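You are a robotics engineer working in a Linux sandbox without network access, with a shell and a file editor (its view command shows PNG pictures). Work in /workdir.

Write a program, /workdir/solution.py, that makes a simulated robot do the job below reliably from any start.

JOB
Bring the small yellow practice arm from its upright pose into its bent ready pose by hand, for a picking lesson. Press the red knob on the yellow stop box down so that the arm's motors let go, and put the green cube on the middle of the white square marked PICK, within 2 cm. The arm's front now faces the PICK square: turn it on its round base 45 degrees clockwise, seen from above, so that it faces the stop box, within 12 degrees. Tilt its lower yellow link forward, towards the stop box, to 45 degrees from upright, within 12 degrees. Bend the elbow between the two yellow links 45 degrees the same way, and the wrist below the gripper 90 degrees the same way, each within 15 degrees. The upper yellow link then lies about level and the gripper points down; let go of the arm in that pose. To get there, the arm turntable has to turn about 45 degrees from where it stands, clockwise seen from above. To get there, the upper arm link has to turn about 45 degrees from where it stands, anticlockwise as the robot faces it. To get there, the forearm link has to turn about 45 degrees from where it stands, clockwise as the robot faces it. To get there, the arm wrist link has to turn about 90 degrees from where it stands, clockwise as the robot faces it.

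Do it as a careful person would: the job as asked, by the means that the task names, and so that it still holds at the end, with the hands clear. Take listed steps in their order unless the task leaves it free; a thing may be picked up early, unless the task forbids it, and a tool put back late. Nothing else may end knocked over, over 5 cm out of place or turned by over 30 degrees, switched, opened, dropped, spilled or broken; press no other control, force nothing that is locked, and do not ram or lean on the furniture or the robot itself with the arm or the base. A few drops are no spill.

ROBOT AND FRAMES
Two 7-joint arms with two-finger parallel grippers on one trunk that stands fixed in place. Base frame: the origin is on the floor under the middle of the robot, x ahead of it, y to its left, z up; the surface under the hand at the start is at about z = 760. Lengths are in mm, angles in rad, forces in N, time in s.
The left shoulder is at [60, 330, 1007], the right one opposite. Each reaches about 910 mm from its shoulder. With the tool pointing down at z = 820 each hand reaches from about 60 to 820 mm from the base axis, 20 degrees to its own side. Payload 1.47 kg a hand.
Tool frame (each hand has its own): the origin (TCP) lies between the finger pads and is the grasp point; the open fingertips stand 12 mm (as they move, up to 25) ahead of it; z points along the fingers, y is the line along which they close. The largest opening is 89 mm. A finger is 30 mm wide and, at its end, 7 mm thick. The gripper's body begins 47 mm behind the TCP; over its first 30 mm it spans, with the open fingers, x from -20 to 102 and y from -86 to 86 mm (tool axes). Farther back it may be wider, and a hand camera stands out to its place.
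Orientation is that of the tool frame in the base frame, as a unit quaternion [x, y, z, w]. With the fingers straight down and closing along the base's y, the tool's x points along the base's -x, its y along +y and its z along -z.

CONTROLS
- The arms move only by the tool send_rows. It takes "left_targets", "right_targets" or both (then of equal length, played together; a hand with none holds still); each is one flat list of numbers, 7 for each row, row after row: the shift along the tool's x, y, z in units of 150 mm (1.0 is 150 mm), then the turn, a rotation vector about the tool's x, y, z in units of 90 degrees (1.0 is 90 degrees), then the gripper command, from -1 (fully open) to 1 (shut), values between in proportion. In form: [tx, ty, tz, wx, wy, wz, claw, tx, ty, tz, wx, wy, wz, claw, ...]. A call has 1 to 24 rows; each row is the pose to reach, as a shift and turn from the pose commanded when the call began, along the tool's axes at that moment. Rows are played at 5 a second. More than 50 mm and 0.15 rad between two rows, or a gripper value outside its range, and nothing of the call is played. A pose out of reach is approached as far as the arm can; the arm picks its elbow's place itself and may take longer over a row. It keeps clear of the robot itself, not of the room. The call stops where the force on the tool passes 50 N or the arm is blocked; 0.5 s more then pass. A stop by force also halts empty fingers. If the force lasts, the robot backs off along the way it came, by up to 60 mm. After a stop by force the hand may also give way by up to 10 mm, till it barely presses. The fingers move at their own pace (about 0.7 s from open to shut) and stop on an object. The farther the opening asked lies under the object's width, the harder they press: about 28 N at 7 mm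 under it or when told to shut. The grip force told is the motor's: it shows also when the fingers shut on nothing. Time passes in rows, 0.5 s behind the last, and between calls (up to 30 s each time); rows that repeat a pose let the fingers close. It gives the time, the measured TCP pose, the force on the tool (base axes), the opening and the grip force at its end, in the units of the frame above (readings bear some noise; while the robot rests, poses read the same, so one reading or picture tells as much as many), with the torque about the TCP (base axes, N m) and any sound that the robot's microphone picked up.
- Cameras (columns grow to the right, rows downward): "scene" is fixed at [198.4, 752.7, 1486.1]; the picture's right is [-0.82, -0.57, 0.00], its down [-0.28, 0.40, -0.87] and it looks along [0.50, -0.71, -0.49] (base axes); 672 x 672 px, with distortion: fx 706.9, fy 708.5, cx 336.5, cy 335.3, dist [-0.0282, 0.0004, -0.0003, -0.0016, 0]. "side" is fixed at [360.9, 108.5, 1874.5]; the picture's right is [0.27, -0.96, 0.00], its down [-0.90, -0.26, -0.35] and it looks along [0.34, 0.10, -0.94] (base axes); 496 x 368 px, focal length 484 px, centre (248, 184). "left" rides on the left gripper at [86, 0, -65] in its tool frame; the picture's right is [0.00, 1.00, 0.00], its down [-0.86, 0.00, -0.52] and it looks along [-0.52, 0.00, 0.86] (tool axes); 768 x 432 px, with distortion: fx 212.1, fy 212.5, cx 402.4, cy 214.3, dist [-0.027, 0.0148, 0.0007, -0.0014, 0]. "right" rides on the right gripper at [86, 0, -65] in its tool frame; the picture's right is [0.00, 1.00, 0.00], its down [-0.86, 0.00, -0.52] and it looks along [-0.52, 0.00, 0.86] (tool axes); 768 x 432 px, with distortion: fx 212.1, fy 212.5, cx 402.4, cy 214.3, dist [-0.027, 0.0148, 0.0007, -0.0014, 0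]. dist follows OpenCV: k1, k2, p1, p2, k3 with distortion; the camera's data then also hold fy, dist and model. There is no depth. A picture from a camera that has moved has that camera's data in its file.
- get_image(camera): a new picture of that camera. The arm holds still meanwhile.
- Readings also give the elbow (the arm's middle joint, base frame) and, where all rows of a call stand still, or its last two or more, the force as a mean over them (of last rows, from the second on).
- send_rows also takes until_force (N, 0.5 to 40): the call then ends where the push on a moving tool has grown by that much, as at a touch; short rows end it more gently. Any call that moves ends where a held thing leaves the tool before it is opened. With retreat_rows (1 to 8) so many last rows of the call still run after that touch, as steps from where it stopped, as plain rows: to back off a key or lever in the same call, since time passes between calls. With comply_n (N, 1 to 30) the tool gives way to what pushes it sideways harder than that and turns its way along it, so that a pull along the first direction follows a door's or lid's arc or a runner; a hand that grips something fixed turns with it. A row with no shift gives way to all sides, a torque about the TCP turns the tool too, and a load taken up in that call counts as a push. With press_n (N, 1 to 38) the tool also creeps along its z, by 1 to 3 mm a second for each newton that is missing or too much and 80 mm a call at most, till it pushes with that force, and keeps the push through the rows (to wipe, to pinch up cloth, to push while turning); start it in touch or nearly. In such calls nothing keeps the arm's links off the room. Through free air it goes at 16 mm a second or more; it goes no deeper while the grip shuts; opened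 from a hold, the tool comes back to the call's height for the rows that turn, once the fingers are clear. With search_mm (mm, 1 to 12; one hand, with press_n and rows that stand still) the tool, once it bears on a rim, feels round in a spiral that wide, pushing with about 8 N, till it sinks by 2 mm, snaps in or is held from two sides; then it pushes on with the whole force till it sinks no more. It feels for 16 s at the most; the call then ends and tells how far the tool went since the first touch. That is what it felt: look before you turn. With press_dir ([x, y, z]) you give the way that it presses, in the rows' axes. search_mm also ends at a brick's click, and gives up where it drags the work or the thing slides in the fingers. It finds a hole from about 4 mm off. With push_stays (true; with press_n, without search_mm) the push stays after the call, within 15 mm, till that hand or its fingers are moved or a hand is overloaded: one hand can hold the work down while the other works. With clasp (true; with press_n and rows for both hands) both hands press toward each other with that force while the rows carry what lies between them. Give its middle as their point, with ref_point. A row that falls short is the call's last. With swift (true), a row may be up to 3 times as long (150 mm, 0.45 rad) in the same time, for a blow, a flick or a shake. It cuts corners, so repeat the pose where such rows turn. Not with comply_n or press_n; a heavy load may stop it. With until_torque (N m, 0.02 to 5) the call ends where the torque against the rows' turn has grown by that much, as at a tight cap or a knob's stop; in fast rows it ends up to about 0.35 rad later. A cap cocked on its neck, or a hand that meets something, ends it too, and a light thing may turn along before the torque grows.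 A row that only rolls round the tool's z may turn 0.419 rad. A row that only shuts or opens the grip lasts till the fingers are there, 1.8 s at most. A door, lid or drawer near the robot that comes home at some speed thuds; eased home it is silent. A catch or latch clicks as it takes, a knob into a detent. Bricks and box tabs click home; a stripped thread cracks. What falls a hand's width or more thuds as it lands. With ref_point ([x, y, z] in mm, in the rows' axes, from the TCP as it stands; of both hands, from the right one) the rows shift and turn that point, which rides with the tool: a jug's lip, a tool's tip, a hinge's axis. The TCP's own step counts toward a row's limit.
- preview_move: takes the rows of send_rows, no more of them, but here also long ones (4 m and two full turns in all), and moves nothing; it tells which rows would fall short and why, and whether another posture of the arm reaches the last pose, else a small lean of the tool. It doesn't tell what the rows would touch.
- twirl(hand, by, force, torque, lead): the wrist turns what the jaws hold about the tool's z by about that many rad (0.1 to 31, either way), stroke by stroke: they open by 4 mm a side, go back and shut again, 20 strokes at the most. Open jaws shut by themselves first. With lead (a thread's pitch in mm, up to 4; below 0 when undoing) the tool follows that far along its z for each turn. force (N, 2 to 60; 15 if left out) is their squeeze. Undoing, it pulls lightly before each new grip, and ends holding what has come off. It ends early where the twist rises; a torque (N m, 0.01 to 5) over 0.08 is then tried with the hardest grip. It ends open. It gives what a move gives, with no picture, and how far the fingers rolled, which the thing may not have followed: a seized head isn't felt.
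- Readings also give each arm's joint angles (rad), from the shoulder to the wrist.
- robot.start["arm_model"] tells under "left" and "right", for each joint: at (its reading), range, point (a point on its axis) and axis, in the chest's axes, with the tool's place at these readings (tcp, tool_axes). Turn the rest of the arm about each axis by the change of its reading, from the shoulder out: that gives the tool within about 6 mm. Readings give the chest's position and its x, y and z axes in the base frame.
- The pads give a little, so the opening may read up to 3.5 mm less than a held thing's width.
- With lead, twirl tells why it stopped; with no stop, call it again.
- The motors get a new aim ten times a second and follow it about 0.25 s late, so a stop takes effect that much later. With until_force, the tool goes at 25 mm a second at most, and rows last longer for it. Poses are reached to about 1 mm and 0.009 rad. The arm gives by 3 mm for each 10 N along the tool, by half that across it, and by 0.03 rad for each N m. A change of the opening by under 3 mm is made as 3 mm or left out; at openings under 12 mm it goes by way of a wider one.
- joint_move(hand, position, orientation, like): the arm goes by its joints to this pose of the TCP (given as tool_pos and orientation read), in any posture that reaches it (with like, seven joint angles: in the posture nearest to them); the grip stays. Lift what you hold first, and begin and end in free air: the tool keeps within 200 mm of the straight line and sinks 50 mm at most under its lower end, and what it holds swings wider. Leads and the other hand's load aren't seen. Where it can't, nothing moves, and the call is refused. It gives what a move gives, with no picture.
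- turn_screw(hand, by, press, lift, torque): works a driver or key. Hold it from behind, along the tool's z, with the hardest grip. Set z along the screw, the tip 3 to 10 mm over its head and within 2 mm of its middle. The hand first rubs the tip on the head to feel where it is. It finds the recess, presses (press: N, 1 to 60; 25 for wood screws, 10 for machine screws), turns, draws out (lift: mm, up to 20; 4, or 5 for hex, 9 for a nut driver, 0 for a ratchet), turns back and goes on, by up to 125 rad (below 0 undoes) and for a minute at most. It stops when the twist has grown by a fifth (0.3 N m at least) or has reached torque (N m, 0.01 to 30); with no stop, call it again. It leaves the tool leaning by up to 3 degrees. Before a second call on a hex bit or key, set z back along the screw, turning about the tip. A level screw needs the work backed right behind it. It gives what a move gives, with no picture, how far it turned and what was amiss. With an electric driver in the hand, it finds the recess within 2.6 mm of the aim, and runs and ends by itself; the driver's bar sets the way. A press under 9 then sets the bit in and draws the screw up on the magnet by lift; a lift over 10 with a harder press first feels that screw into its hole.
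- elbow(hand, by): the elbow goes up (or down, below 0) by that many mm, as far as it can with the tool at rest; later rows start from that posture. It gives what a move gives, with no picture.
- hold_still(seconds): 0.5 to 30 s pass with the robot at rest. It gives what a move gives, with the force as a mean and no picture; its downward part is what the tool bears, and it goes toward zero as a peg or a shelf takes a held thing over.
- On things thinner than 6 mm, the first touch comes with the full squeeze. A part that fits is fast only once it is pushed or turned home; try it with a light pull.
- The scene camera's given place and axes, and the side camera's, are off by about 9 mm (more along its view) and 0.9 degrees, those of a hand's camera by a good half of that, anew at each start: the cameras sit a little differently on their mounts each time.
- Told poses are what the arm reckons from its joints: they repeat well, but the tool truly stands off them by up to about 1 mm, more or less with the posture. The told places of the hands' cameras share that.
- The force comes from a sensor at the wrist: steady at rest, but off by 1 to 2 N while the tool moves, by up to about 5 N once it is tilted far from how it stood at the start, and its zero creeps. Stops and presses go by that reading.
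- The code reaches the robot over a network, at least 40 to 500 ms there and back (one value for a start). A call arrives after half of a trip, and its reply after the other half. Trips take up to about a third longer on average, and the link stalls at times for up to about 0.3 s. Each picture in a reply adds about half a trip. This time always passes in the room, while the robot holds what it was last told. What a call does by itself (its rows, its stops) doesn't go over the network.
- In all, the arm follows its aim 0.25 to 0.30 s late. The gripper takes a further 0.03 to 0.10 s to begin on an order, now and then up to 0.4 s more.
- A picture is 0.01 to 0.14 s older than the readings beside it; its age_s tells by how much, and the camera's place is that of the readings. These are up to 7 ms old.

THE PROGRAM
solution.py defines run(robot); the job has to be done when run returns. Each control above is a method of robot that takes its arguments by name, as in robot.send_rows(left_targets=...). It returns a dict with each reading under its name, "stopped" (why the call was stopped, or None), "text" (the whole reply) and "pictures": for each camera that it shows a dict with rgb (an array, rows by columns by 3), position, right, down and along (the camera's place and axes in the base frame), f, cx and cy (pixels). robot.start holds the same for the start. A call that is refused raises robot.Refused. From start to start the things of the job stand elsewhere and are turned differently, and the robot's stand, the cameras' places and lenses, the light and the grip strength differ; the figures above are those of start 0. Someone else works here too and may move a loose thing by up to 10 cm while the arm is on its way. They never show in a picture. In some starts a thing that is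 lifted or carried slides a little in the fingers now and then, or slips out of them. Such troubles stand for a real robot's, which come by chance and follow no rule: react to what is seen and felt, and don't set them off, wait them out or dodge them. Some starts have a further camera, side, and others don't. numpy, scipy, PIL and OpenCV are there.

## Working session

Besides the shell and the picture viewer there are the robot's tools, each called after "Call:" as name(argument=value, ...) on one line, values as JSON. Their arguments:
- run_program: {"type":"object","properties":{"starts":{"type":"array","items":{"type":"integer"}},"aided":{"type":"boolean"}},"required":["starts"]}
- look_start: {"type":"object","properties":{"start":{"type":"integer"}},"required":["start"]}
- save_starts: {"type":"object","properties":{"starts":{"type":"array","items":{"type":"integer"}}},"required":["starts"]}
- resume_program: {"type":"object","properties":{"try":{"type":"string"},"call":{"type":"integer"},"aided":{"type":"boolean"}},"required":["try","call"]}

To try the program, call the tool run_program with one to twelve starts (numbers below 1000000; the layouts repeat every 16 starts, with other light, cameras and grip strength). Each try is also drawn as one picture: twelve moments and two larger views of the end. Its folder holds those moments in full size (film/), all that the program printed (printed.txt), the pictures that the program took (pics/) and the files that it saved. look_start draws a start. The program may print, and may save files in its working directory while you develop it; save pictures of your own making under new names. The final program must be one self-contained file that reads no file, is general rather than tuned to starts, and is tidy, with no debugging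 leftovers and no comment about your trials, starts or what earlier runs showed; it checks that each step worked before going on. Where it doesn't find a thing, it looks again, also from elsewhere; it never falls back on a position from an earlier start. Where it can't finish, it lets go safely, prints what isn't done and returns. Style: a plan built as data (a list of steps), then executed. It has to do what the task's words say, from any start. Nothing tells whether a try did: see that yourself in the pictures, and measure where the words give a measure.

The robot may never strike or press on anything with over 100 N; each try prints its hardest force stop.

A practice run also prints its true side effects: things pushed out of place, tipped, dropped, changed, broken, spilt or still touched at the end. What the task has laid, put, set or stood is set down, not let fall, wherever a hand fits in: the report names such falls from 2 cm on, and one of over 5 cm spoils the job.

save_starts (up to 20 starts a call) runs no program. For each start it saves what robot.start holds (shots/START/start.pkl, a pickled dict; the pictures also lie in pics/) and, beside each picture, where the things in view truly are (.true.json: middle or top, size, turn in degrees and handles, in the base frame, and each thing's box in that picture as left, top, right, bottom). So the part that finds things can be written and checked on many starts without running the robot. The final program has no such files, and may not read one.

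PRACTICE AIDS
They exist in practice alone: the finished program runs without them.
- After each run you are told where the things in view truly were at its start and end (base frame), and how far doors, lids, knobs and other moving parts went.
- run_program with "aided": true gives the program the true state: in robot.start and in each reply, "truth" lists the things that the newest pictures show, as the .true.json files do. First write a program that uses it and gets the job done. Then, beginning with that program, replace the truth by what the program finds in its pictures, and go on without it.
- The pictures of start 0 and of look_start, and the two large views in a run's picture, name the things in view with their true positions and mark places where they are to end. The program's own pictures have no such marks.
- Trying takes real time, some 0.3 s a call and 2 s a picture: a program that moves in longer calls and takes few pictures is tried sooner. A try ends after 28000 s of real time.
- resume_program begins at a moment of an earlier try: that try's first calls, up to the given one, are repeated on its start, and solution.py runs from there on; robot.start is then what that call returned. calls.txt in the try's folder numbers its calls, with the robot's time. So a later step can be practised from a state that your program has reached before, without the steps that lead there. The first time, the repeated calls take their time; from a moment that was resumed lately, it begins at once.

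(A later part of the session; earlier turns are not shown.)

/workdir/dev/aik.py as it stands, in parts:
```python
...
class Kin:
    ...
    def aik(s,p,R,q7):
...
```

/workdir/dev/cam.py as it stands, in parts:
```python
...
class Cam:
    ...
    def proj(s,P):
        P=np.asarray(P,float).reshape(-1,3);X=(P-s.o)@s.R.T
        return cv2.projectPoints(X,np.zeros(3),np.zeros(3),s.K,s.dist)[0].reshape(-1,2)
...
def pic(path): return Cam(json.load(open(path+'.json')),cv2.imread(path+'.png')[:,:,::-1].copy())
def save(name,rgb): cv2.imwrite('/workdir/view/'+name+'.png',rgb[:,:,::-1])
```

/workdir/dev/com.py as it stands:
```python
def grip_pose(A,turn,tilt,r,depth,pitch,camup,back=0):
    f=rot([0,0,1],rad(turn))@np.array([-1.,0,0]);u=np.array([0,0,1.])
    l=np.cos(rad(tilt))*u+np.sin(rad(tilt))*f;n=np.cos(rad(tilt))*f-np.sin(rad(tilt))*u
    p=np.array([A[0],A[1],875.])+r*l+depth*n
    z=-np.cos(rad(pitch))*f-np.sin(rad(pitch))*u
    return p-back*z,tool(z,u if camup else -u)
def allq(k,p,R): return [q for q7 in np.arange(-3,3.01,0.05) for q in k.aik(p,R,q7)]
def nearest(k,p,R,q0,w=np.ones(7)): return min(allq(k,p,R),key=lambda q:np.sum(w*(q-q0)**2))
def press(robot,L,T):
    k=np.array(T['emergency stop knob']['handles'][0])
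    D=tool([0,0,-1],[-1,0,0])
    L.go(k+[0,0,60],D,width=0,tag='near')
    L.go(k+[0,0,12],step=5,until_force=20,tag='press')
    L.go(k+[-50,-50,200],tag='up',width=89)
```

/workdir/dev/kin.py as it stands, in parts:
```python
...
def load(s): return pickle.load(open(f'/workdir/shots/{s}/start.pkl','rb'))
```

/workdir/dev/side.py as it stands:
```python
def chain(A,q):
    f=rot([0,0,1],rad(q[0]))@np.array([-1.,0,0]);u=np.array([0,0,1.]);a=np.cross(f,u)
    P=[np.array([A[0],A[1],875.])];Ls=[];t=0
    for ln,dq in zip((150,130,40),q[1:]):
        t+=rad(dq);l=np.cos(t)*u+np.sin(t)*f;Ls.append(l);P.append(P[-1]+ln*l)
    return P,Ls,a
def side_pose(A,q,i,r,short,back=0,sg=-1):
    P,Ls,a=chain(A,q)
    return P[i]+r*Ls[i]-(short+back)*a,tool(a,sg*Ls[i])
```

View /workdir/view/a.png

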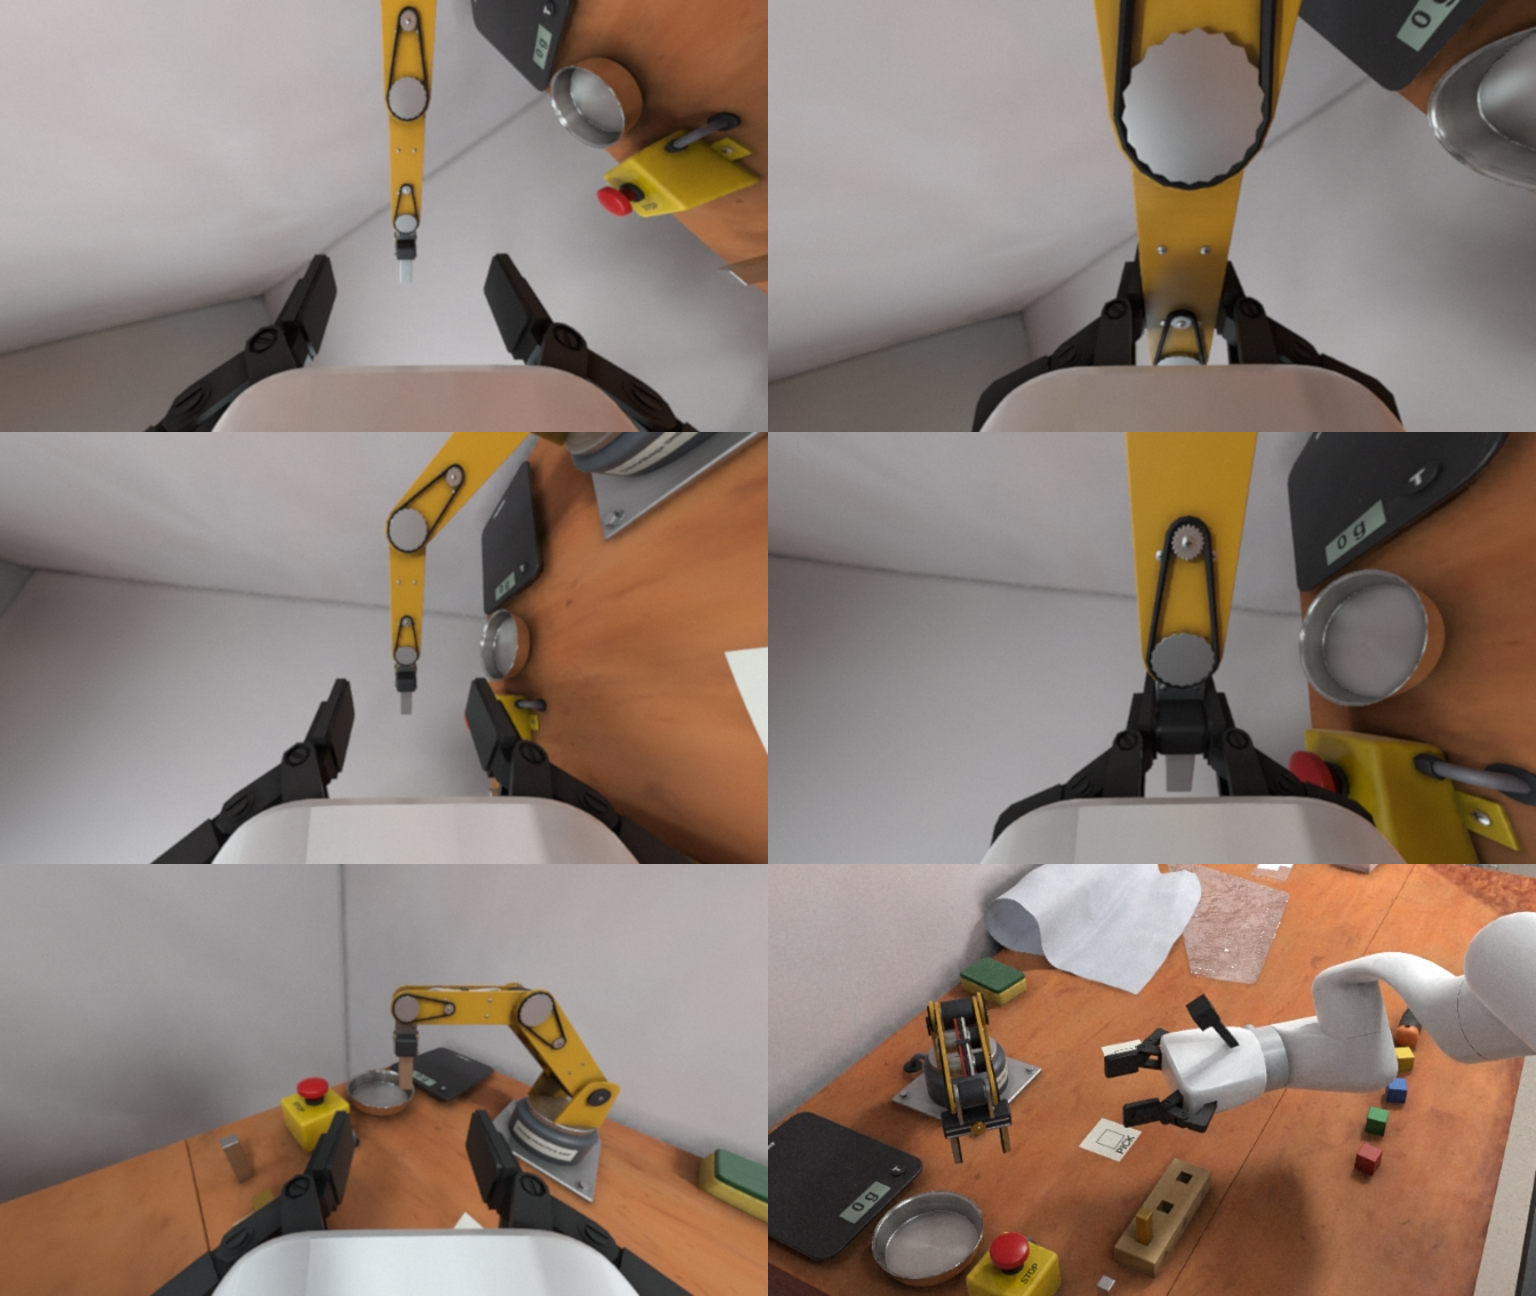

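```bash
cd /workdir/dev
python3 -c "
from cam import *
rows=[]
for h in ('left','right'):
  I=[]
  for s in range(0,16,2):
    c=pic(f'/workdir/shots/{s}/pics/000_{h}')
    im=c.rgb[225:432,190:620];im=np.clip(255*(im/255.)**0.6,0,255).astype(np.uint8)
    I.append(im)
  rows+= [np.hstack(I[:4]),np.hstack(I[4:])]
c=pic('/workdir/runs/002_start0/pics/025_left');im=cv2.resize(c.rgb[240:432,190:620],None,fx=4,fy=4,interpolation=cv2.INTER_CUBIC);im=np.clip(255*(im/255.)**0.5,0,255).astype(np.uint8)
save('a',np.vstack(rows+[im[:600]]))
"
```

```text
(no output)
```

View /workdir/view/a.png

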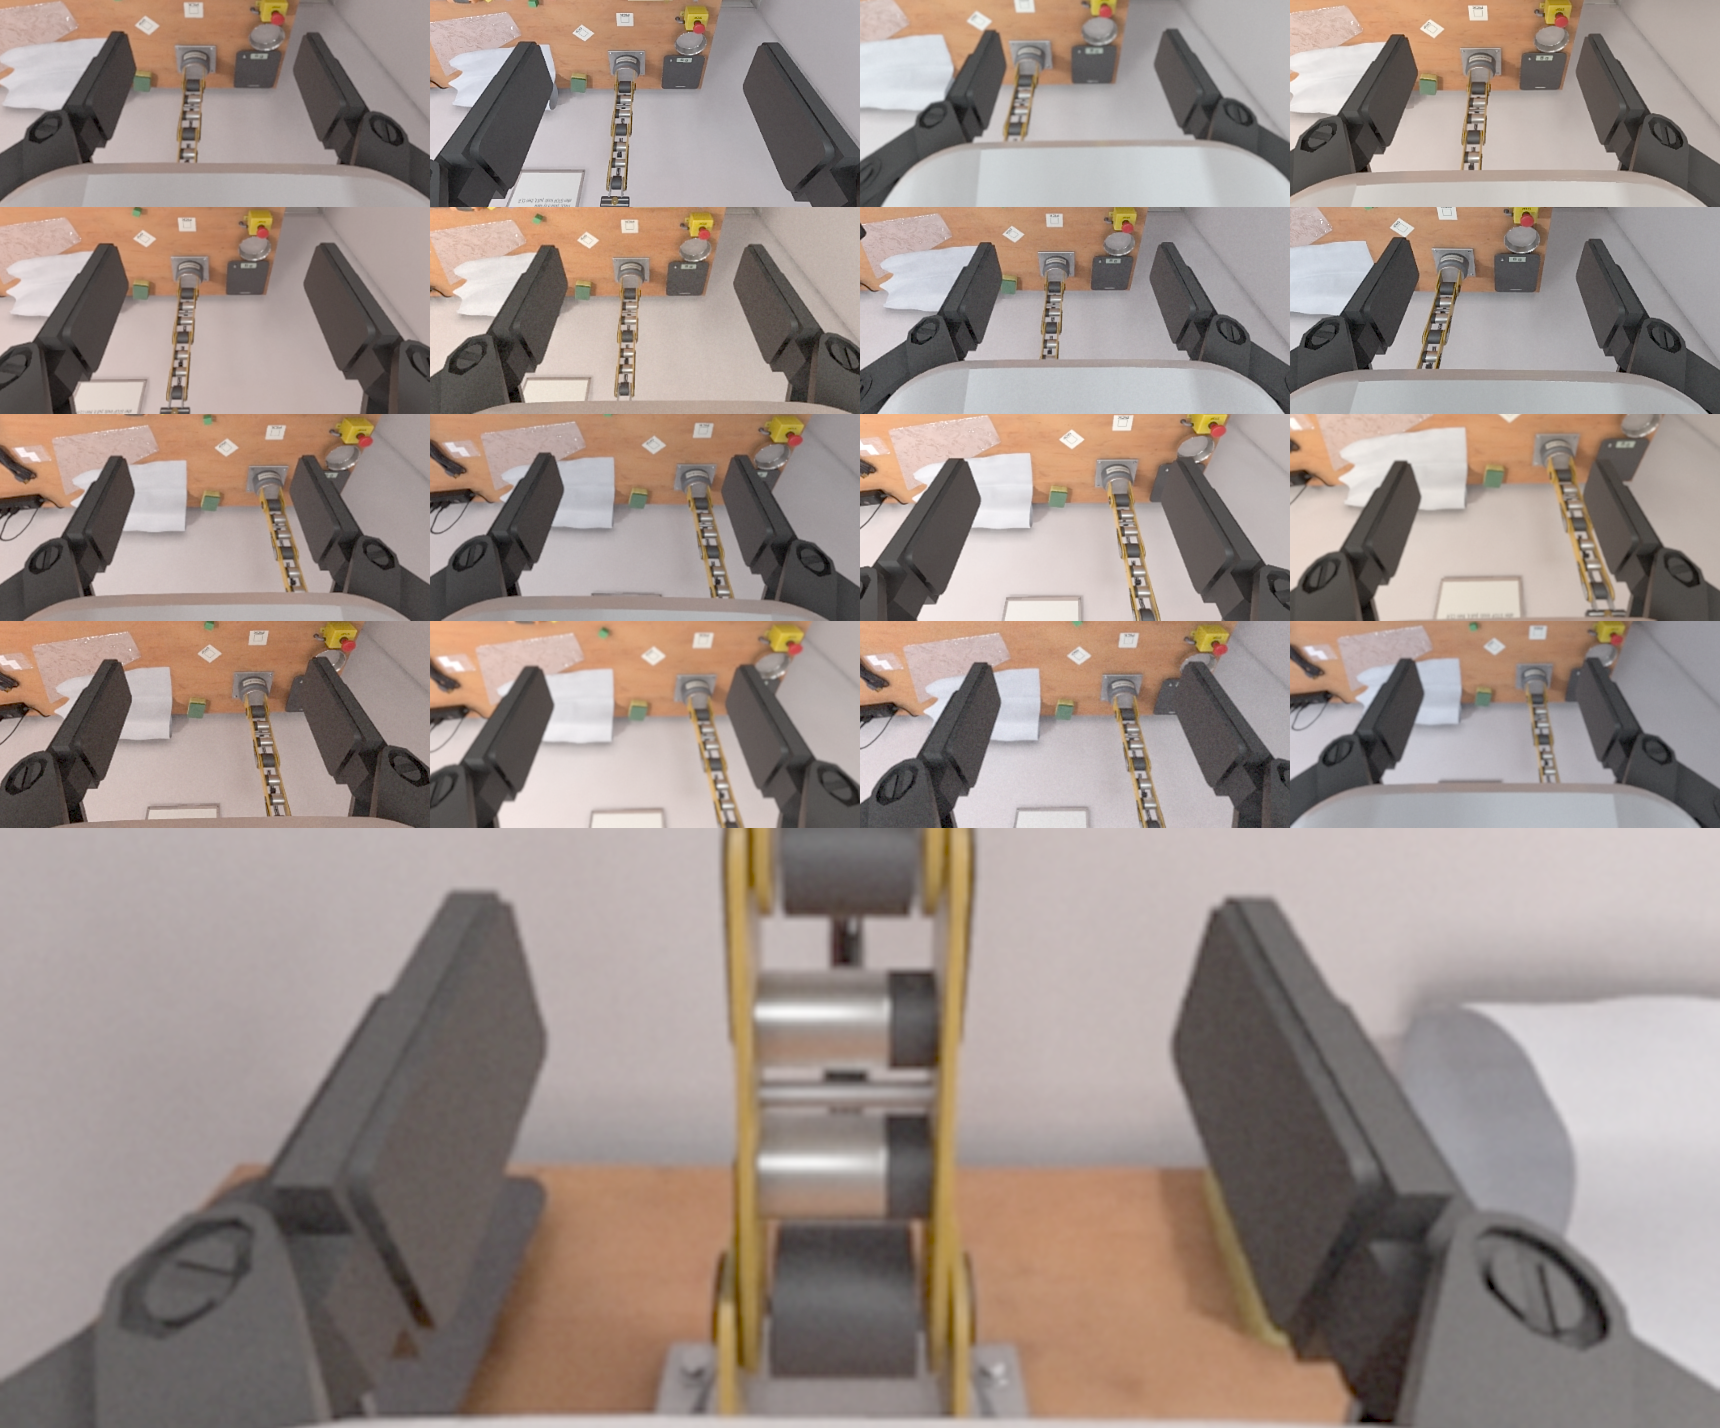

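```bash
cd /workdir/dev && python3 -c "
from cam import *
import pickle
from scipy.spatial.transform import Rotation as Rot
np.set_printoptions(precision=2,suppress=True,linewidth=170)
rows=[]
for h in ('left','right'):
  I=[]
  for s in range(0,16):
    d=pickle.load(open(f'/workdir/shots/{s}/start.pkl','rb'));c=Cam(d['pictures'][h])
    p=np.array(d[h+'_tool_pos']);R=Rot.from_quat(d[h+'_orientation']).as_matrix()
    print(h,s,R.T@(c.o-p),R.T@c.R[2],c.K[0,0],c.K[:2,2],d[h+'_grip_width'])
    if s%2: continue
    im=cv2.resize(c.rgb[235:380,250:560],None,fx=1.4,fy=1.4);im=np.clip(255*(im/255.)**0.6,0,255).astype(np.uint8)
    for sg in (1,-1):
        P=np.array([[15,51.5*sg,-33],[15,51.5*sg,12],[15,44.5*sg,12],[-15,44.5*sg,12],[-15,44.5*sg,-33]])
        uv=(c.proj(P@R.T+p)-[250,235]+.5)*1.4-.5
        cv2.polylines(im,[(uv*16).astype(np.int32)],False,(0,255,0),1,cv2.LINE_AA,4)
    I.append(im)
  rows+= [np.hstack(I[:4]),np.hstack(I[4:])]
save('a',np.vstack(rows))
"
```

```text
left 0 [ 86.5  -0.4 -64.1] [-0.52 -0.    0.86] 212.1 [402.4 214.3] 88.8
left 1 [ 86.7   0.1 -64.2] [-0.52 -0.    0.86] 212.1 [402.4 214.3] 88.7
left 2 [ 86.5    0.33 -63.7 ] [-0.52  0.    0.86] 212.1 [402.4 214.3] 88.8
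left 3 [ 86.5    0.33 -64.  ] [-0.52  0.    0.86] 212.1 [402.4 214.3] 88.7
left 4 [ 84.3    0.17 -61.6 ] [-0.52 -0.    0.86] 212.1 [402.4 214.3] 88.9
left 5 [ 86.53  -0.3  -64.13] [-0.52 -0.    0.86] 212.1 [402.4 214.3] 88.8
left 6 [ 86.4   -0.57 -63.9 ] [-0.52  0.    0.86] 212.1 [402.4 214.3] 88.8
left 7 [ 86.9   0.5 -64.1] [-0.52 -0.    0.86] 212.1 [402.4 214.3] 88.7
left 8 [ 86.    0.2 -64.1] [-0.52 -0.    0.86] 212.1 [402.4 214.3] 88.8
left 9 [ 86.4   -0.27 -64.3 ] [-0.52  0.    0.85] 212.1 [402.4 214.3] 88.8
left 10 [ 86.2    0.47 -64.  ] [-0.52  0.    0.86] 212.1 [402.4 214.3] 88.7
left 11 [ 86.73   0.1  -63.93] [-0.52 -0.    0.86] 212.1 [402.4 214.3] 88.7
left 12 [ 86.5   -0.27 -64.3 ] [-0.52 -0.    0.86] 212.1 [402.4 214.3] 88.8
left 13 [ 86.5   -0.37 -64.1 ] [-0.52 -0.    0.86] 212.1 [402.4 214.3] 88.8
left 14 [ 86.7   0.6 -64.1] [-0.52 -0.    0.86] 212.1 [402.4 214.3] 88.8
left 15 [ 85.8   -0.47 -64.  ] [-0.52  0.    0.86] 212.1 [402.4 214.3] 88.8
right 0 [ 86.5   0.6 -65.5] [-0.52 -0.    0.86] 212.1 [402.4 214.3] 88.8
right 1 [ 86.5    0.13 -65.4 ] [-0.52 -0.    0.86] 212.1 [402.4 214.3] 88.7
right 2 [ 85.5   0.1 -65.4] [-0.52  0.    0.86] 212.1 [402.4 214.3] 88.8
right 3 [ 86.2    0.13 -65.4 ] [-0.52 -0.    0.86] 212.1 [402.4 214.3] 88.7
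right 4 [ 86.5   -0.26 -65.1 ] [-0.52 -0.    0.86] 212.1 [402.4 214.3] 88.9
right 5 [ 87.4   0.2 -64.7] [-0.52 -0.    0.86] 212.1 [402.4 214.3] 88.8
right 6 [ 86.73   0.62 -65.42] [-0.52 -0.    0.86] 212.1 [402.4 214.3] 88.8
right 7 [ 85.87  -0.3  -65.57] [-0.52  0.    0.86] 212.1 [402.4 214.3] 88.7
right 8 [ 86.2   -0.57 -65.  ] [-0.52 -0.    0.86] 212.1 [402.4 214.3] 88.8
right 9 [ 86.6    0.03 -65.2 ] [-0.52 -0.    0.85] 212.1 [402.4 214.3] 88.8
right 10 [ 85.84  -0.23 -65.04] [-0.52 -0.    0.86] 212.1 [402.4 214.3] 88.7
right 11 [ 86.1    0.23 -65.6 ] [-0.52 -0.    0.86] 212.1 [402.4 214.3] 88.7
right 12 [ 86.4    0.23 -65.  ] [-0.52 -0.    0.86] 212.1 [402.4 214.3] 88.8
right 13 [ 86.3   -0.07 -65.  ] [-0.52 -0.    0.86] 212.1 [402.4 214.3] 88.8
right 14 [ 85.97   0.17 -65.37] [-0.52 -0.    0.86] 212.1 [402.4 214.3] 88.8
right 15 [ 86.5  -0.1 -65.4] [-0.52 -0.    0.86] 212.1 [402.4 214.3] 88.8
```

View /workdir/view/a.png

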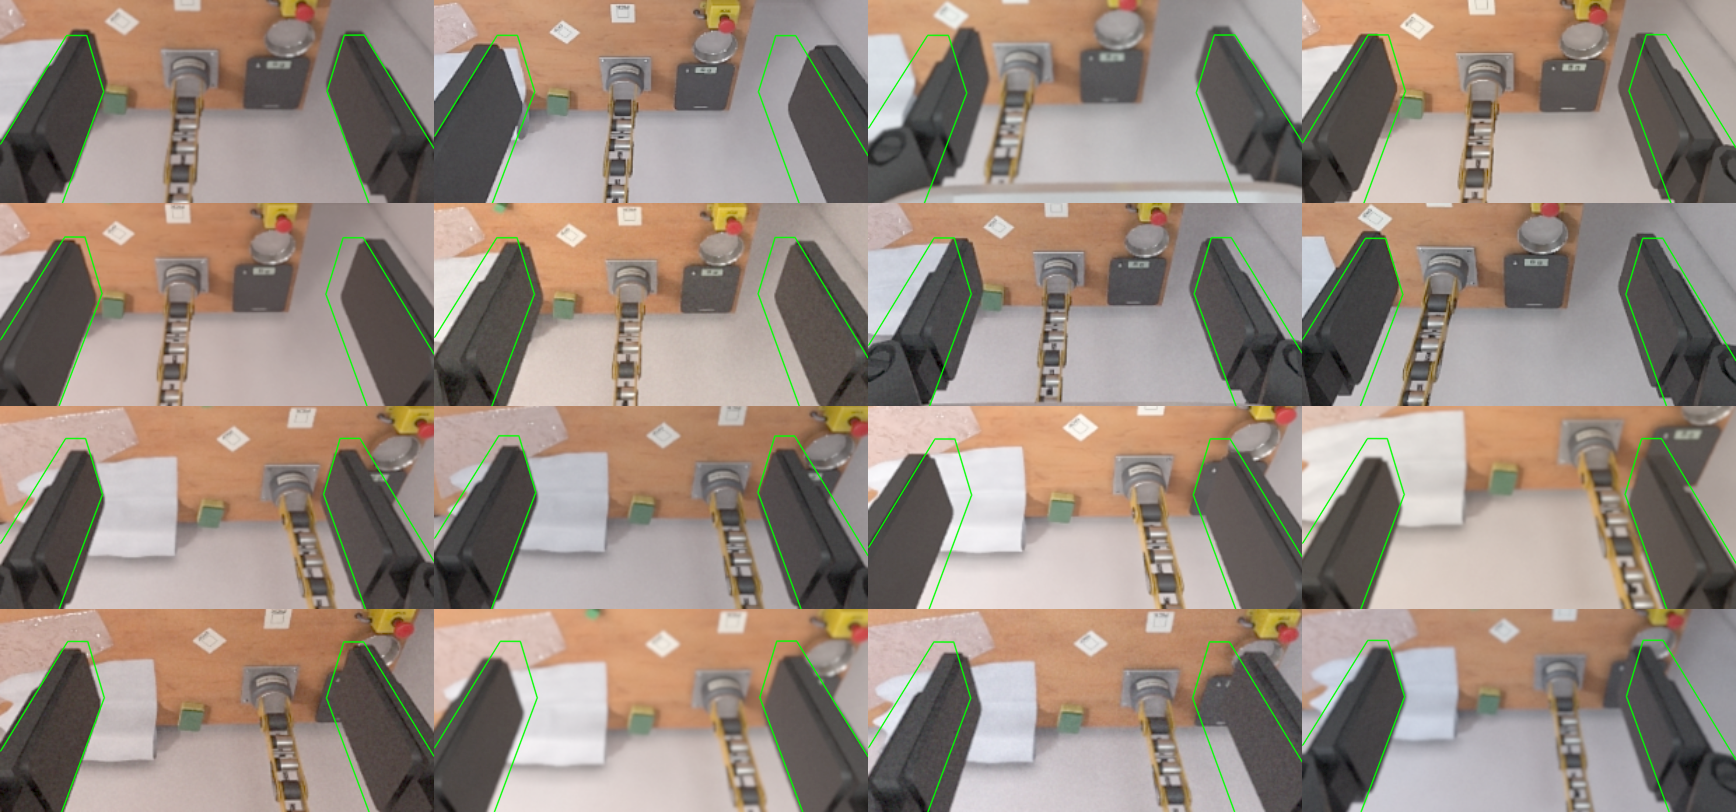

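Call:
save_starts(starts=[16,17,18,19,20,21,22,23,24,25,26,27,28,29,30,31,1000,1001,1002,1003])

```text
shots/16: start.pkl, pics/000_scene.true.json, pics/000_right.true.json, pics/000_left.true.json, pics/000_side.true.json
shots/17: start.pkl, pics/000_scene.true.json, pics/000_right.true.json, pics/000_left.true.json, pics/000_side.true.json
shots/18: start.pkl, pics/000_scene.true.json, pics/000_right.true.json, pics/000_left.true.json, pics/000_side.true.json
shots/19: start.pkl, pics/000_scene.true.json, pics/000_right.true.json, pics/000_left.true.json, pics/000_side.true.json
shots/20: start.pkl, pics/000_scene.true.json, pics/000_right.true.json, pics/000_left.true.json, pics/000_side.true.json
shots/21: start.pkl, pics/000_scene.true.json, pics/000_right.true.json, pics/000_left.true.json, pics/000_side.true.json
shots/22: start.pkl, pics/000_scene.true.json, pics/000_right.true.json, pics/000_left.true.json, pics/000_side.true.json
shots/23: start.pkl, pics/000_scene.true.json, pics/000_right.true.json, pics/000_left.true.json, pics/000_side.true.json
shots/24: start.pkl, pics/000_scene.true.json, pics/000_right.true.json, pics/000_left.true.json, pics/000_side.true.json
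shots/25: start.pkl, pics/000_scene.true.json, pics/000_right.true.json, pics/000_left.true.json, pics/000_side.true.json
shots/26: start.pkl, pics/000_scene.true.json, pics/000_right.true.json, pics/000_left.true.json, pics/000_side.true.json
shots/27: start.pkl, pics/000_scene.true.json, pics/000_right.true.json, pics/000_left.true.json, pics/000_side.true.json
shots/28: start.pkl, pics/000_scene.true.json, pics/000_right.true.json, pics/000_left.true.json, pics/000_side.true.json
shots/29: start.pkl, pics/000_scene.true.json, pics/000_right.true.json, pics/000_left.true.json, pics/000_side.true.json
shots/30: start.pkl, pics/000_scene.true.json, pics/000_right.true.json, pics/000_left.true.json, pics/000_side.true.json
shots/31: start.pkl, pics/000_scene.true.json, pics/000_right.true.json, pics/000_left.true.json, pics/000_side.true.json
shots/1000: start.pkl, pics/000_scene.true.json, pics/000_right.true.json, pics/000_left.true.json, pics/000_side.true.json
shots/1001: start.pkl, pics/000_scene.true.json, pics/000_right.true.json, pics/000_left.true.json, pics/000_side.true.json
shots/1002: start.pkl, pics/000_scene.true.json, pics/000_right.true.json, pics/000_left.true.json, pics/000_side.true.json
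shots/1003: start.pkl, pics/000_scene.true.json, pics/000_right.true.json, pics/000_left.true.json, pics/000_side.true.json
```

```bash
cd /workdir/dev
python3 -c "
from cam import *
import pickle,os
rows=[]
S=sorted(int(s) for s in os.listdir('/workdir/shots'))
for s in S[16:]:
    d=pickle.load(open(f'/workdir/shots/{s}/start.pkl','rb'))
    T={}
    for c in d['pictures']:
        for t in json.load(open(f'/workdir/shots/{s}/pics/000_{c}.true.json'))['things']: T[t['name']]=t
    print(s,list(d['pictures']),T['pick sticker']['top'],T['test cube']['centre'],d['pictures']['left']['f'],d['pictures']['left']['rgb'].shape)
I=[]
for s in S[16:]:
    d=pickle.load(open(f'/workdir/shots/{s}/start.pkl','rb'))
    I.append(np.hstack([cv2.resize(d['pictures']['scene']['rgb'],(170,170),interpolation=cv2.INTER_AREA),d['pictures']['left']['rgb'][170:340,260:510]]))
save('a',np.vstack([np.hstack(I[i:i+4]) for i in range(0,20,4)]))
"
```

```text
16 ['scene', 'right', 'left', 'side'] [670.0, 130.0, 760.0] [606.0, -99.0, 772.0] 212.1 (432, 768, 3)
17 ['scene', 'right', 'left', 'side'] [670.0, 80.0, 760.0] [532.0, -60.0, 772.0] 212.1 (432, 768, 3)
18 ['scene', 'right', 'left', 'side'] [670.0, 130.0, 760.0] [587.0, -179.0, 772.0] 212.1 (432, 768, 3)
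19 ['scene', 'right', 'left', 'side'] [670.0, 130.0, 760.0] [607.0, -62.0, 772.0] 212.1 (432, 768, 3)
20 ['scene', 'right', 'left', 'side'] [670.0, -20.0, 760.0] [368.0, -192.0, 772.0] 212.1 (432, 768, 3)
21 ['scene', 'right', 'left', 'side'] [670.0, 30.0, 760.0] [635.0, -128.0, 772.0] 212.1 (432, 768, 3)
22 ['scene', 'right', 'left', 'side'] [670.0, 130.0, 760.0] [510.0, -132.0, 772.0] 212.1 (432, 768, 3)
23 ['scene', 'right', 'left', 'side'] [670.0, -20.0, 760.0] [565.0, -322.0, 772.0] 212.1 (432, 768, 3)
24 ['scene', 'right', 'left', 'side'] [670.0, 80.0, 760.0] [605.0, -83.0, 772.0] 212.1 (432, 768, 3)
25 ['scene', 'right', 'left', 'side'] [670.0, 130.0, 760.0] [618.0, 25.0, 772.0] 212.1 (432, 768, 3)
26 ['scene', 'right', 'left', 'side'] [670.0, 130.0, 760.0] [626.0, -193.0, 772.0] 212.1 (432, 768, 3)
27 ['scene', 'right', 'left', 'side'] [670.0, 80.0, 760.0] [538.0, -202.0, 772.0] 212.1 (432, 768, 3)
28 ['scene', 'right', 'left', 'side'] [670.0, 80.0, 760.0] [581.0, -91.0, 772.0] 212.1 (432, 768, 3)
29 ['scene', 'right', 'left', 'side'] [670.0, 130.0, 760.0] [509.0, -8.0, 772.0] 212.1 (432, 768, 3)
30 ['scene', 'right', 'left', 'side'] [670.0, -20.0, 760.0] [632.0, -255.0, 772.0] 212.1 (432, 768, 3)
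31 ['scene', 'right', 'left', 'side'] [670.0, 80.0, 760.0] [615.0, -182.0, 772.0] 212.1 (432, 768, 3)
1000 ['scene', 'right', 'left', 'side'] [670.0, 80.0, 760.0] [605.0, -83.0, 772.0] 212.1 (432, 768, 3)
1001 ['scene', 'right', 'left', 'side'] [670.0, 130.0, 760.0] [618.0, 25.0, 772.0] 212.1 (432, 768, 3)
1002 ['scene', 'right', 'left', 'side'] [670.0, 130.0, 760.0] [626.0, -193.0, 772.0] 212.1 (432, 768, 3)
1003 ['scene', 'right', 'left', 'side'] [670.0, 80.0, 760.0] [538.0, -202.0, 772.0] 212.1 (432, 768, 3)
```

View /workdir/view/a.png

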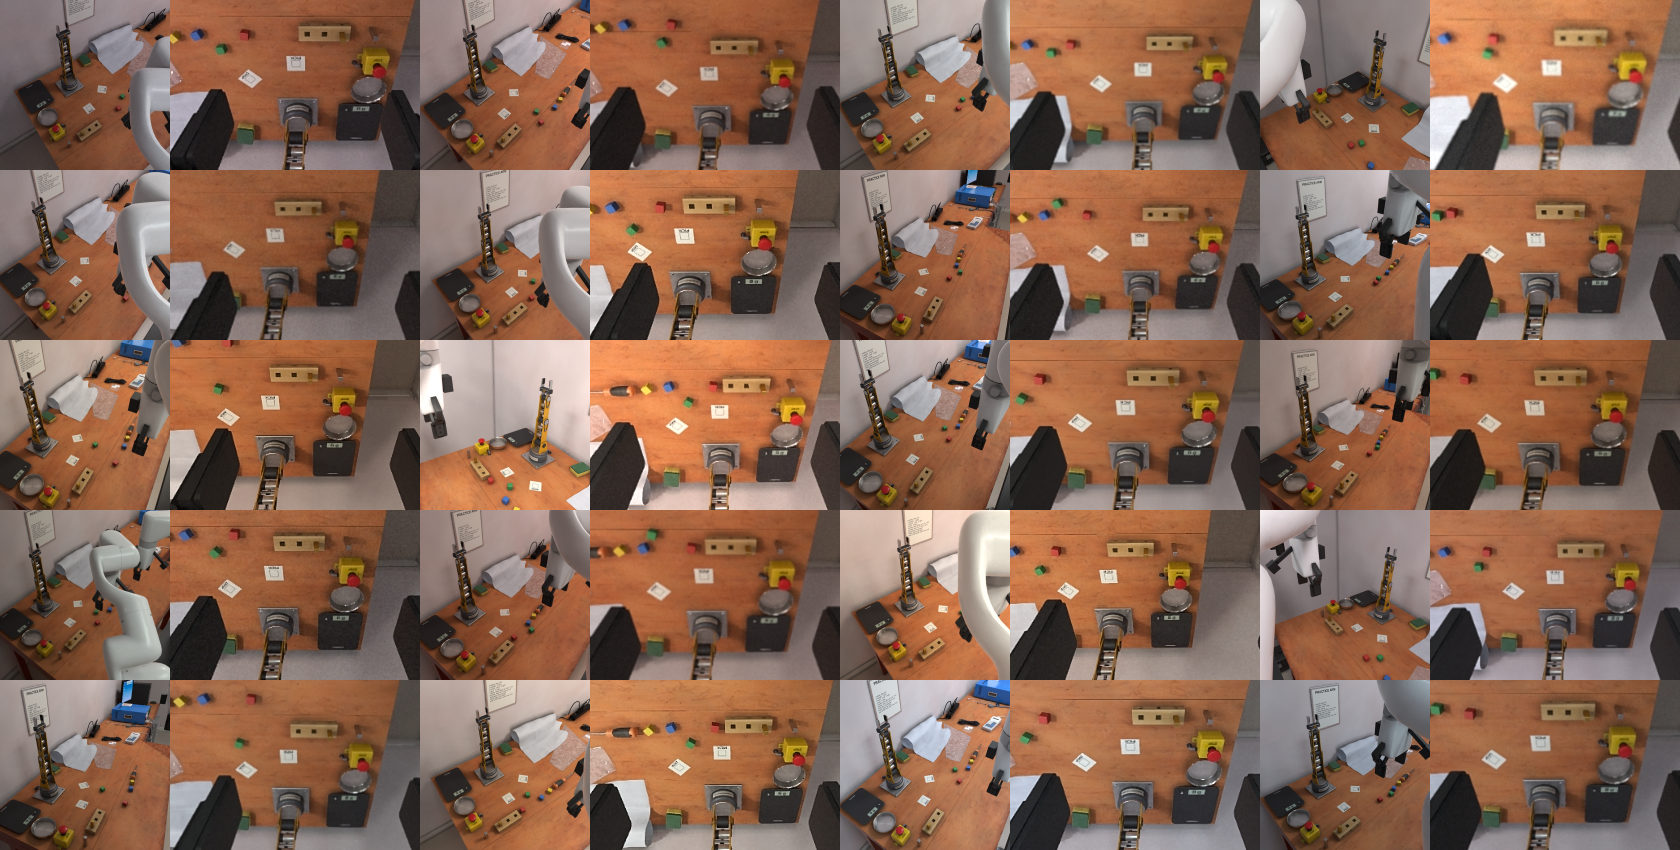

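```bash
cd /workdir/dev && cat > stats.py <<'EOF'
from cam import *
import pickle,os
np.set_printoptions(precision=2,suppress=True,linewidth=170)
S=sorted(int(s) for s in os.listdir('/workdir/shots'))
acc={}
tabs=[]
for s in S:
    d=pickle.load(open(f'/workdir/shots/{s}/start.pkl','rb'))
    for c,p in d['pictures'].items():
        rgb=cv2.GaussianBlur(p['rgb'].astype(np.float32)/255,(0,0),0.7)
        hsv=cv2.cvtColor(rgb,cv2.COLOR_RGB2HSV)
        m=(hsv[...,0]>5)&(hsv[...,0]<38)&(hsv[...,1]>0.35)&(hsv[...,2]>0.15)
        t=np.median(rgb[m],0);tabs.append(t)
        n=rgb*np.array([0.7,0.39,0.23],np.float32)/t.astype(np.float32)
        hsv=cv2.cvtColor(n,cv2.COLOR_RGB2HSV)
        acc.setdefault('table',[]).append(np.percentile(hsv[m],[1,99],axis=0).ravel())
        for th in json.load(open(f'/workdir/shots/{s}/pics/000_{c}.true.json'))['things']:
            x0,y0,x1,y1=th['box'];b=hsv[max(y0,0):y1+1,max(x0,0):x1+1].reshape(-1,3).copy()
            b[b[:,0]>300,0]-=360
            if th['name']=='test cube': k=b[(b[:,0]>80)&(b[:,0]<180)&(b[:,1]>0.2)]
            elif th['name']=='emergency stop knob': k=b[(b[:,0]<10)&(b[:,1]>0.4)]
            elif th['name']=='pick sticker': k=b[(b[:,1]<0.3)&(b[:,2]>0.5)]
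            elif th['name']=='upper arm link': k=b[(b[:,0]>30)&(b[:,0]<70)&(b[:,1]>0.4)]
            else: continue
            if len(k)>3: acc.setdefault(th['name']+'/'+('hand' if c in('left','right') else c),[]).append(np.r_[np.median(k,0),len(k)])
tabs=np.array(tabs);print('table',tabs.min(0),np.median(tabs,0),tabs.max(0),np.percentile(tabs/tabs[:,1:2],[0,50,100],axis=0))
for k,v in sorted(acc.items()): print(k,len(v),*np.percentile(np.array(v),[0,5,50,100],axis=0))
EOF
python3 stats.py
```

```text
Traceback (most recent call last):
  File "/workdir/dev/stats.py", line 18, in <module>
    x0,y0,x1,y1=th['box'];b=hsv[max(y0,0):y1+1,max(x0,0):x1+1].reshape(-1,3).copy()
                ~~^^^^^^^
KeyError: 'box'
```

```bash
cd /workdir/dev && sed -i "s/            x0,y0,x1,y1=th\['box'\]/            if 'box' not in th: continue\n            x0,y0,x1,y1=th['box']/" stats.py && python3 stats.py
```

```text
table [0.46 0.26 0.15] [0.66 0.4  0.26] [0.95 0.61 0.4 ] [[1.41 1.   0.55]
 [1.64 1.   0.64]
 [1.83 1.   0.76]]
emergency stop knob/hand 72 [ 2.25  0.81  0.5  88.  ] [ 2.43  0.81  0.52 97.  ] [  2.88   0.83   0.56 134.  ] [  3.75   0.85   0.61 194.  ]
emergency stop knob/scene 36 [  0.36   0.8    0.53 298.  ] [  0.53   0.81   0.58 357.25] [  1.31   0.82   0.61 718.5 ] [  2.47   0.84   0.66 947.  ]
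emergency stop knob/side 36 [ 0.82  0.81  0.57 96.  ] [  0.99   0.81   0.61 101.  ] [  1.35   0.82   0.64 158.5 ] [  2.06   0.84   0.71 218.  ]
pick sticker/hand 72 [26.95  0.23  0.73 27.  ] [ 27.2    0.24   0.74 109.  ] [ 30.25   0.27   0.78 153.5 ] [ 34.21   0.3    0.82 247.  ]
pick sticker/scene 36 [ 26.22   0.17   0.81 802.  ] [ 27.32   0.18   0.83 841.5 ] [  30.99    0.23    0.86 1029.5 ] [  33.13    0.29    0.94 1278.  ]
pick sticker/side 36 [ 21.21   0.17   0.74 282.  ] [ 22.86   0.19   0.82 295.75] [ 29.45   0.23   0.87 449.5 ] [ 33.01   0.29   0.96 693.  ]
table 144 [ 9.05  0.29  0.15 24.61  0.72  0.73] [11.29  0.41  0.17 27.6   0.73  0.79] [16.16  0.5   0.25 29.42  0.74  0.86] [18.32  0.6   0.35 34.55  0.91  0.98]
test cube/hand 72 [95.66  0.36  0.4  25.  ] [97.22  0.44  0.41 33.65] [101.33   0.46   0.45  50.  ] [108.56   0.48   0.5   91.  ]
test cube/scene 35 [86.34  0.38  0.23 43.  ] [ 97.05   0.42   0.3  192.4 ] [106.39   0.44   0.48 235.  ] [121.84   0.56   0.54 484.  ]
test cube/side 36 [94.9   0.34  0.5  49.  ] [100.07   0.39   0.51  53.  ] [109.43   0.41   0.55  93.  ] [117.1    0.43   0.61 128.  ]
upper arm link/hand 68 [30.09  0.68  0.34  4.  ] [30.24  0.69  0.39 21.7 ] [ 30.71   0.73   0.44 107.5 ] [ 31.3    0.77   0.57 523.  ]
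upper arm link/scene 36 [ 30.62   0.76   0.35 746.  ] [ 30.71   0.77   0.36 920.  ] [  31.25    0.8     0.41 1378.5 ] [  33.29    0.83    0.65 3090.  ]
upper arm link/side 36 [30.42  0.66  0.39 42.  ] [30.45  0.69  0.43 69.75] [ 31.07   0.73   0.53 221.5 ] [ 32.29   0.8    0.63 925.  ]
```

```bash
cd /workdir/dev && cat > p0_head.py <<'EOF'
"""Stop the practice arm, put the green cube on PICK, and bend the arm into its ready pose.

Lengths are in mm and positions in the robot's base frame; angles are in degrees unless
they are robot joint angles (rad).
"""
from collections import namedtuple
from itertools import product

import cv2
import numpy as np
from scipy.spatial.transform import Rotation

TABLE = 760.0
UP = np.array([0.0, 0.0, 1.0])


class Failure(Exception):
    """A step cannot be carried on as planned."""


# ---------------------------------------------------------------- geometry

def unit(v):
    v = np.asarray(v, float)
    return v / np.linalg.norm(v)


def turn(axis, radians):
    x, y, z = unit(axis)
    k = np.array([[0, -z, y], [z, 0, -x], [-y, x, 0]])
    return np.eye(3) + np.sin(radians) * k + (1 - np.cos(radians)) * k @ k


def angle_about(axis, a, b):
    """The turn about the unit axis, in rad, that takes a towards b."""
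    return np.arctan2(axis @ np.cross(a, b), a @ b - (a @ axis) * (b @ axis))


def direction(heading, elevation=0.0):
    h, e = np.radians([heading, elevation])
    return np.array([np.cos(h) * np.cos(e), np.sin(h) * np.cos(e), np.sin(e)])


def bearing(origin, target):
    return np.degrees(np.arctan2(target[1] - origin[1], target[0] - origin[0]))


def wrap(degrees, period=360.0):
    return (degrees + period / 2) % period - period / 2


def at_height(xy, z):
    return np.array([xy[0], xy[1], z], float)


def apart(a, b):
    """Distance seen from above."""
    return float(np.hypot(a[0] - b[0], a[1] - b[1]))


def box(xs, ys, zs):
    return np.array(list(product(xs, ys, zs)), float)


def tool_axes(fingers, camera_side):
    z = unit(fingers)
    x = unit(camera_side - z * (camera_side @ z))
    return np.column_stack([x, np.cross(z, x), z])


class Pose(namedtuple("Pose", "p axes")):
    def back(self, distance):
        return Pose(self.p - distance * self.axes[:, 2], self.axes)

    def raised(self, distance):
        return Pose(self.p + distance * UP, self.axes)


def climb(score, start, steps, halvings):
    """Pattern search for the best score; a step of 0 leaves that value fixed."""
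    x, steps = np.array(start, float), np.array(steps, float)
    moves = [m for m in np.diag(steps) if m.any()]
    pairs = [a + sign * b for i, a in enumerate(moves) for b in moves[:i] for sign in (1, -1)]
    best, scale = score(x), 1.0
    for _ in range(halvings + 1):
        for _ in range(25):
            before = best
            for group in (moves, pairs):
                for move, sign in product(group, (1, -1)):
                    value = score(x + sign * scale * move)
                    if value > best:
                        x, best = x + sign * scale * move, value
                if best > before:
                    break
            if best == before:
                break
        scale /= 2
    return x, best

EOF
cat > p1_view.py <<'EOF'

# ---------------------------------------------------------------- pictures

BENCH_COLOUR = np.array([0.66, 0.40, 0.26], np.float32)


def ramp(values, low, high):
    return np.clip((values - low) / (high - low), 0, 1).astype(np.float32)


def colour_gains(picture):
    """Gains that give the bench top its usual colour, whatever the light and the camera."""
    rgb = cv2.GaussianBlur(picture["rgb"].astype(np.float32) / 255, (0, 0), 1.0)
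    hue, saturation, value = cv2.split(cv2.cvtColor(rgb, cv2.COLOR_RGB2HSV))
    bench = (hue > 5) & (hue < 38) & (saturation > 0.35) & (value > 0.15)
    if bench.sum() < 2000:
        return np.ones(3, np.float32)
    return BENCH_COLOUR / np.median(rgb[bench], axis=0)


class View:
    """A picture with its camera's geometry and maps (0 to 1) of the colours that matter."""

    def __init__(self, picture, gains, tool=None, opening=None):
        self.tool, self.opening = tool, opening
        self.told_position = np.array(picture["position"], float)
        self.position = self.told_position
        u, _, vt = np.linalg.svd(np.array([picture[k] for k in ("right", "down", "along")], float))
        self.axes = u @ vt
        self.focal = np.array([picture["f"], picture.get("fy", picture["f"])], float)
        self.centre = np.array([picture["cx"], picture["cy"]], float)
        self.dist = np.array(picture.get("dist", np.zeros(5)), float)

        rgb = cv2.GaussianBlur(picture["rgb"].astype(np.float32) / 255, (0, 0), 0.6) * gains
        self.shape = rgb.shape[:2]
        self.light = rgb.max(axis=2) / np.percentile(rgb.max(axis=2), 70)
        r, g, b = cv2.split(np.log(rgb + 0.04))
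        lit = ramp(self.light, 0.12, 0.22)
        grey = 1 - ramp(np.maximum(r, g) - b, 0.40, 0.60)
        self.yellow = ramp(2 * g - r - b, 0.20, 0.55) * ramp(r - g, -0.08, 0.02) * lit
        self.green = ramp(g - r, -0.05, 0.35) * ramp(g - b, 0.10, 0.30) * lit
        self.red = ramp(r - g, 0.65, 0.95) * (1 - ramp(g - b, 0.25, 0.40)) * lit
        self.white = grey * ramp(rgb[..., 2] / BENCH_COLOUR[2], 1.3, 1.8)
        self.dark = 1 - ramp(self.light, 0.35, 0.60)
        self.clutter = ramp(np.hypot(r - g - 0.47, g - b - 0.42), 0.22, 0.34)

    def project(self, points):
        local = (np.asarray(points, float) - self.position) @ self.axes.T
        xy = np.clip(local[..., :2] / np.maximum(local[..., 2:], 1.0), -3, 3)
        x, y = xy[..., 0], xy[..., 1]
        k1, k2, p1, p2, k3 = self.dist
        rr = x * x + y * y
        radial = 1 + rr * (k1 + rr * (k2 + rr * k3))
        bent = np.stack([x * radial + 2 * p1 * x * y + p2 * (rr + 2 * x * x),
                         y * radial + 2 * p2 * x * y + p1 * (rr + 2 * y * y)], axis=-1)
        return np.where(local[..., 2:] > 1.0, bent * self.focal + self.centre, -1000.0)

    def sample(self, image, points):
        """The image's values at points in space; 0 where they are out of the picture."""
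        pixels = self.project(points).astype(np.float32)
        flat = pixels.reshape(-1, 2)
        padded = np.zeros((-(-len(flat) // 1024) * 1024, 2), np.float32)
        padded[:len(flat)] = flat
        values = cv2.remap(image, padded.reshape(-1, 1024, 2), None, cv2.INTER_LINEAR)
        return values.ravel()[:len(flat)].reshape(pixels.shape[:-1])

EOF
cat > t_col.py <<'EOF'
exec(open('p0_head.py').read());exec(open('p1_view.py').read())
from cam import save
import json
def lp(path):
    d=json.load(open(path+'.json'));d['rgb']=cv2.imread(path+'.png')[:,:,::-1].copy();return d
rows=[]
for first,p in [('runs/002_start0/pics/000_left','runs/002_start0/pics/017_left'),('runs/002_start0/pics/000_left','runs/002_start0/pics/022_left'),('shots/4/pics/000_left','runs/004_start4/pics/120_left'),('shots/19/pics/000_left','shots/19/pics/000_left')]:
    d=lp('/workdir/'+p);v=View(d,colour_gains(lp('/workdir/'+first)))
    a=v.yellow[...,None]*[255,255,0]+v.green[...,None]*[0,255,0]+v.red[...,None]*[255,0,0]+v.white[...,None]*[120,120,120]+v.dark[...,None]*[0,0,160]
    rows.append(np.hstack([d['rgb'],np.clip(a,0,255),v.clutter[...,None]*[255,255,255]]).astype(np.uint8))
save('a',cv2.resize(np.vstack(rows),None,fx=0.7,fy=0.7,interpolation=cv2.INTER_AREA))
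EOF
python3 t_col.py
```

```text
(no output)
```

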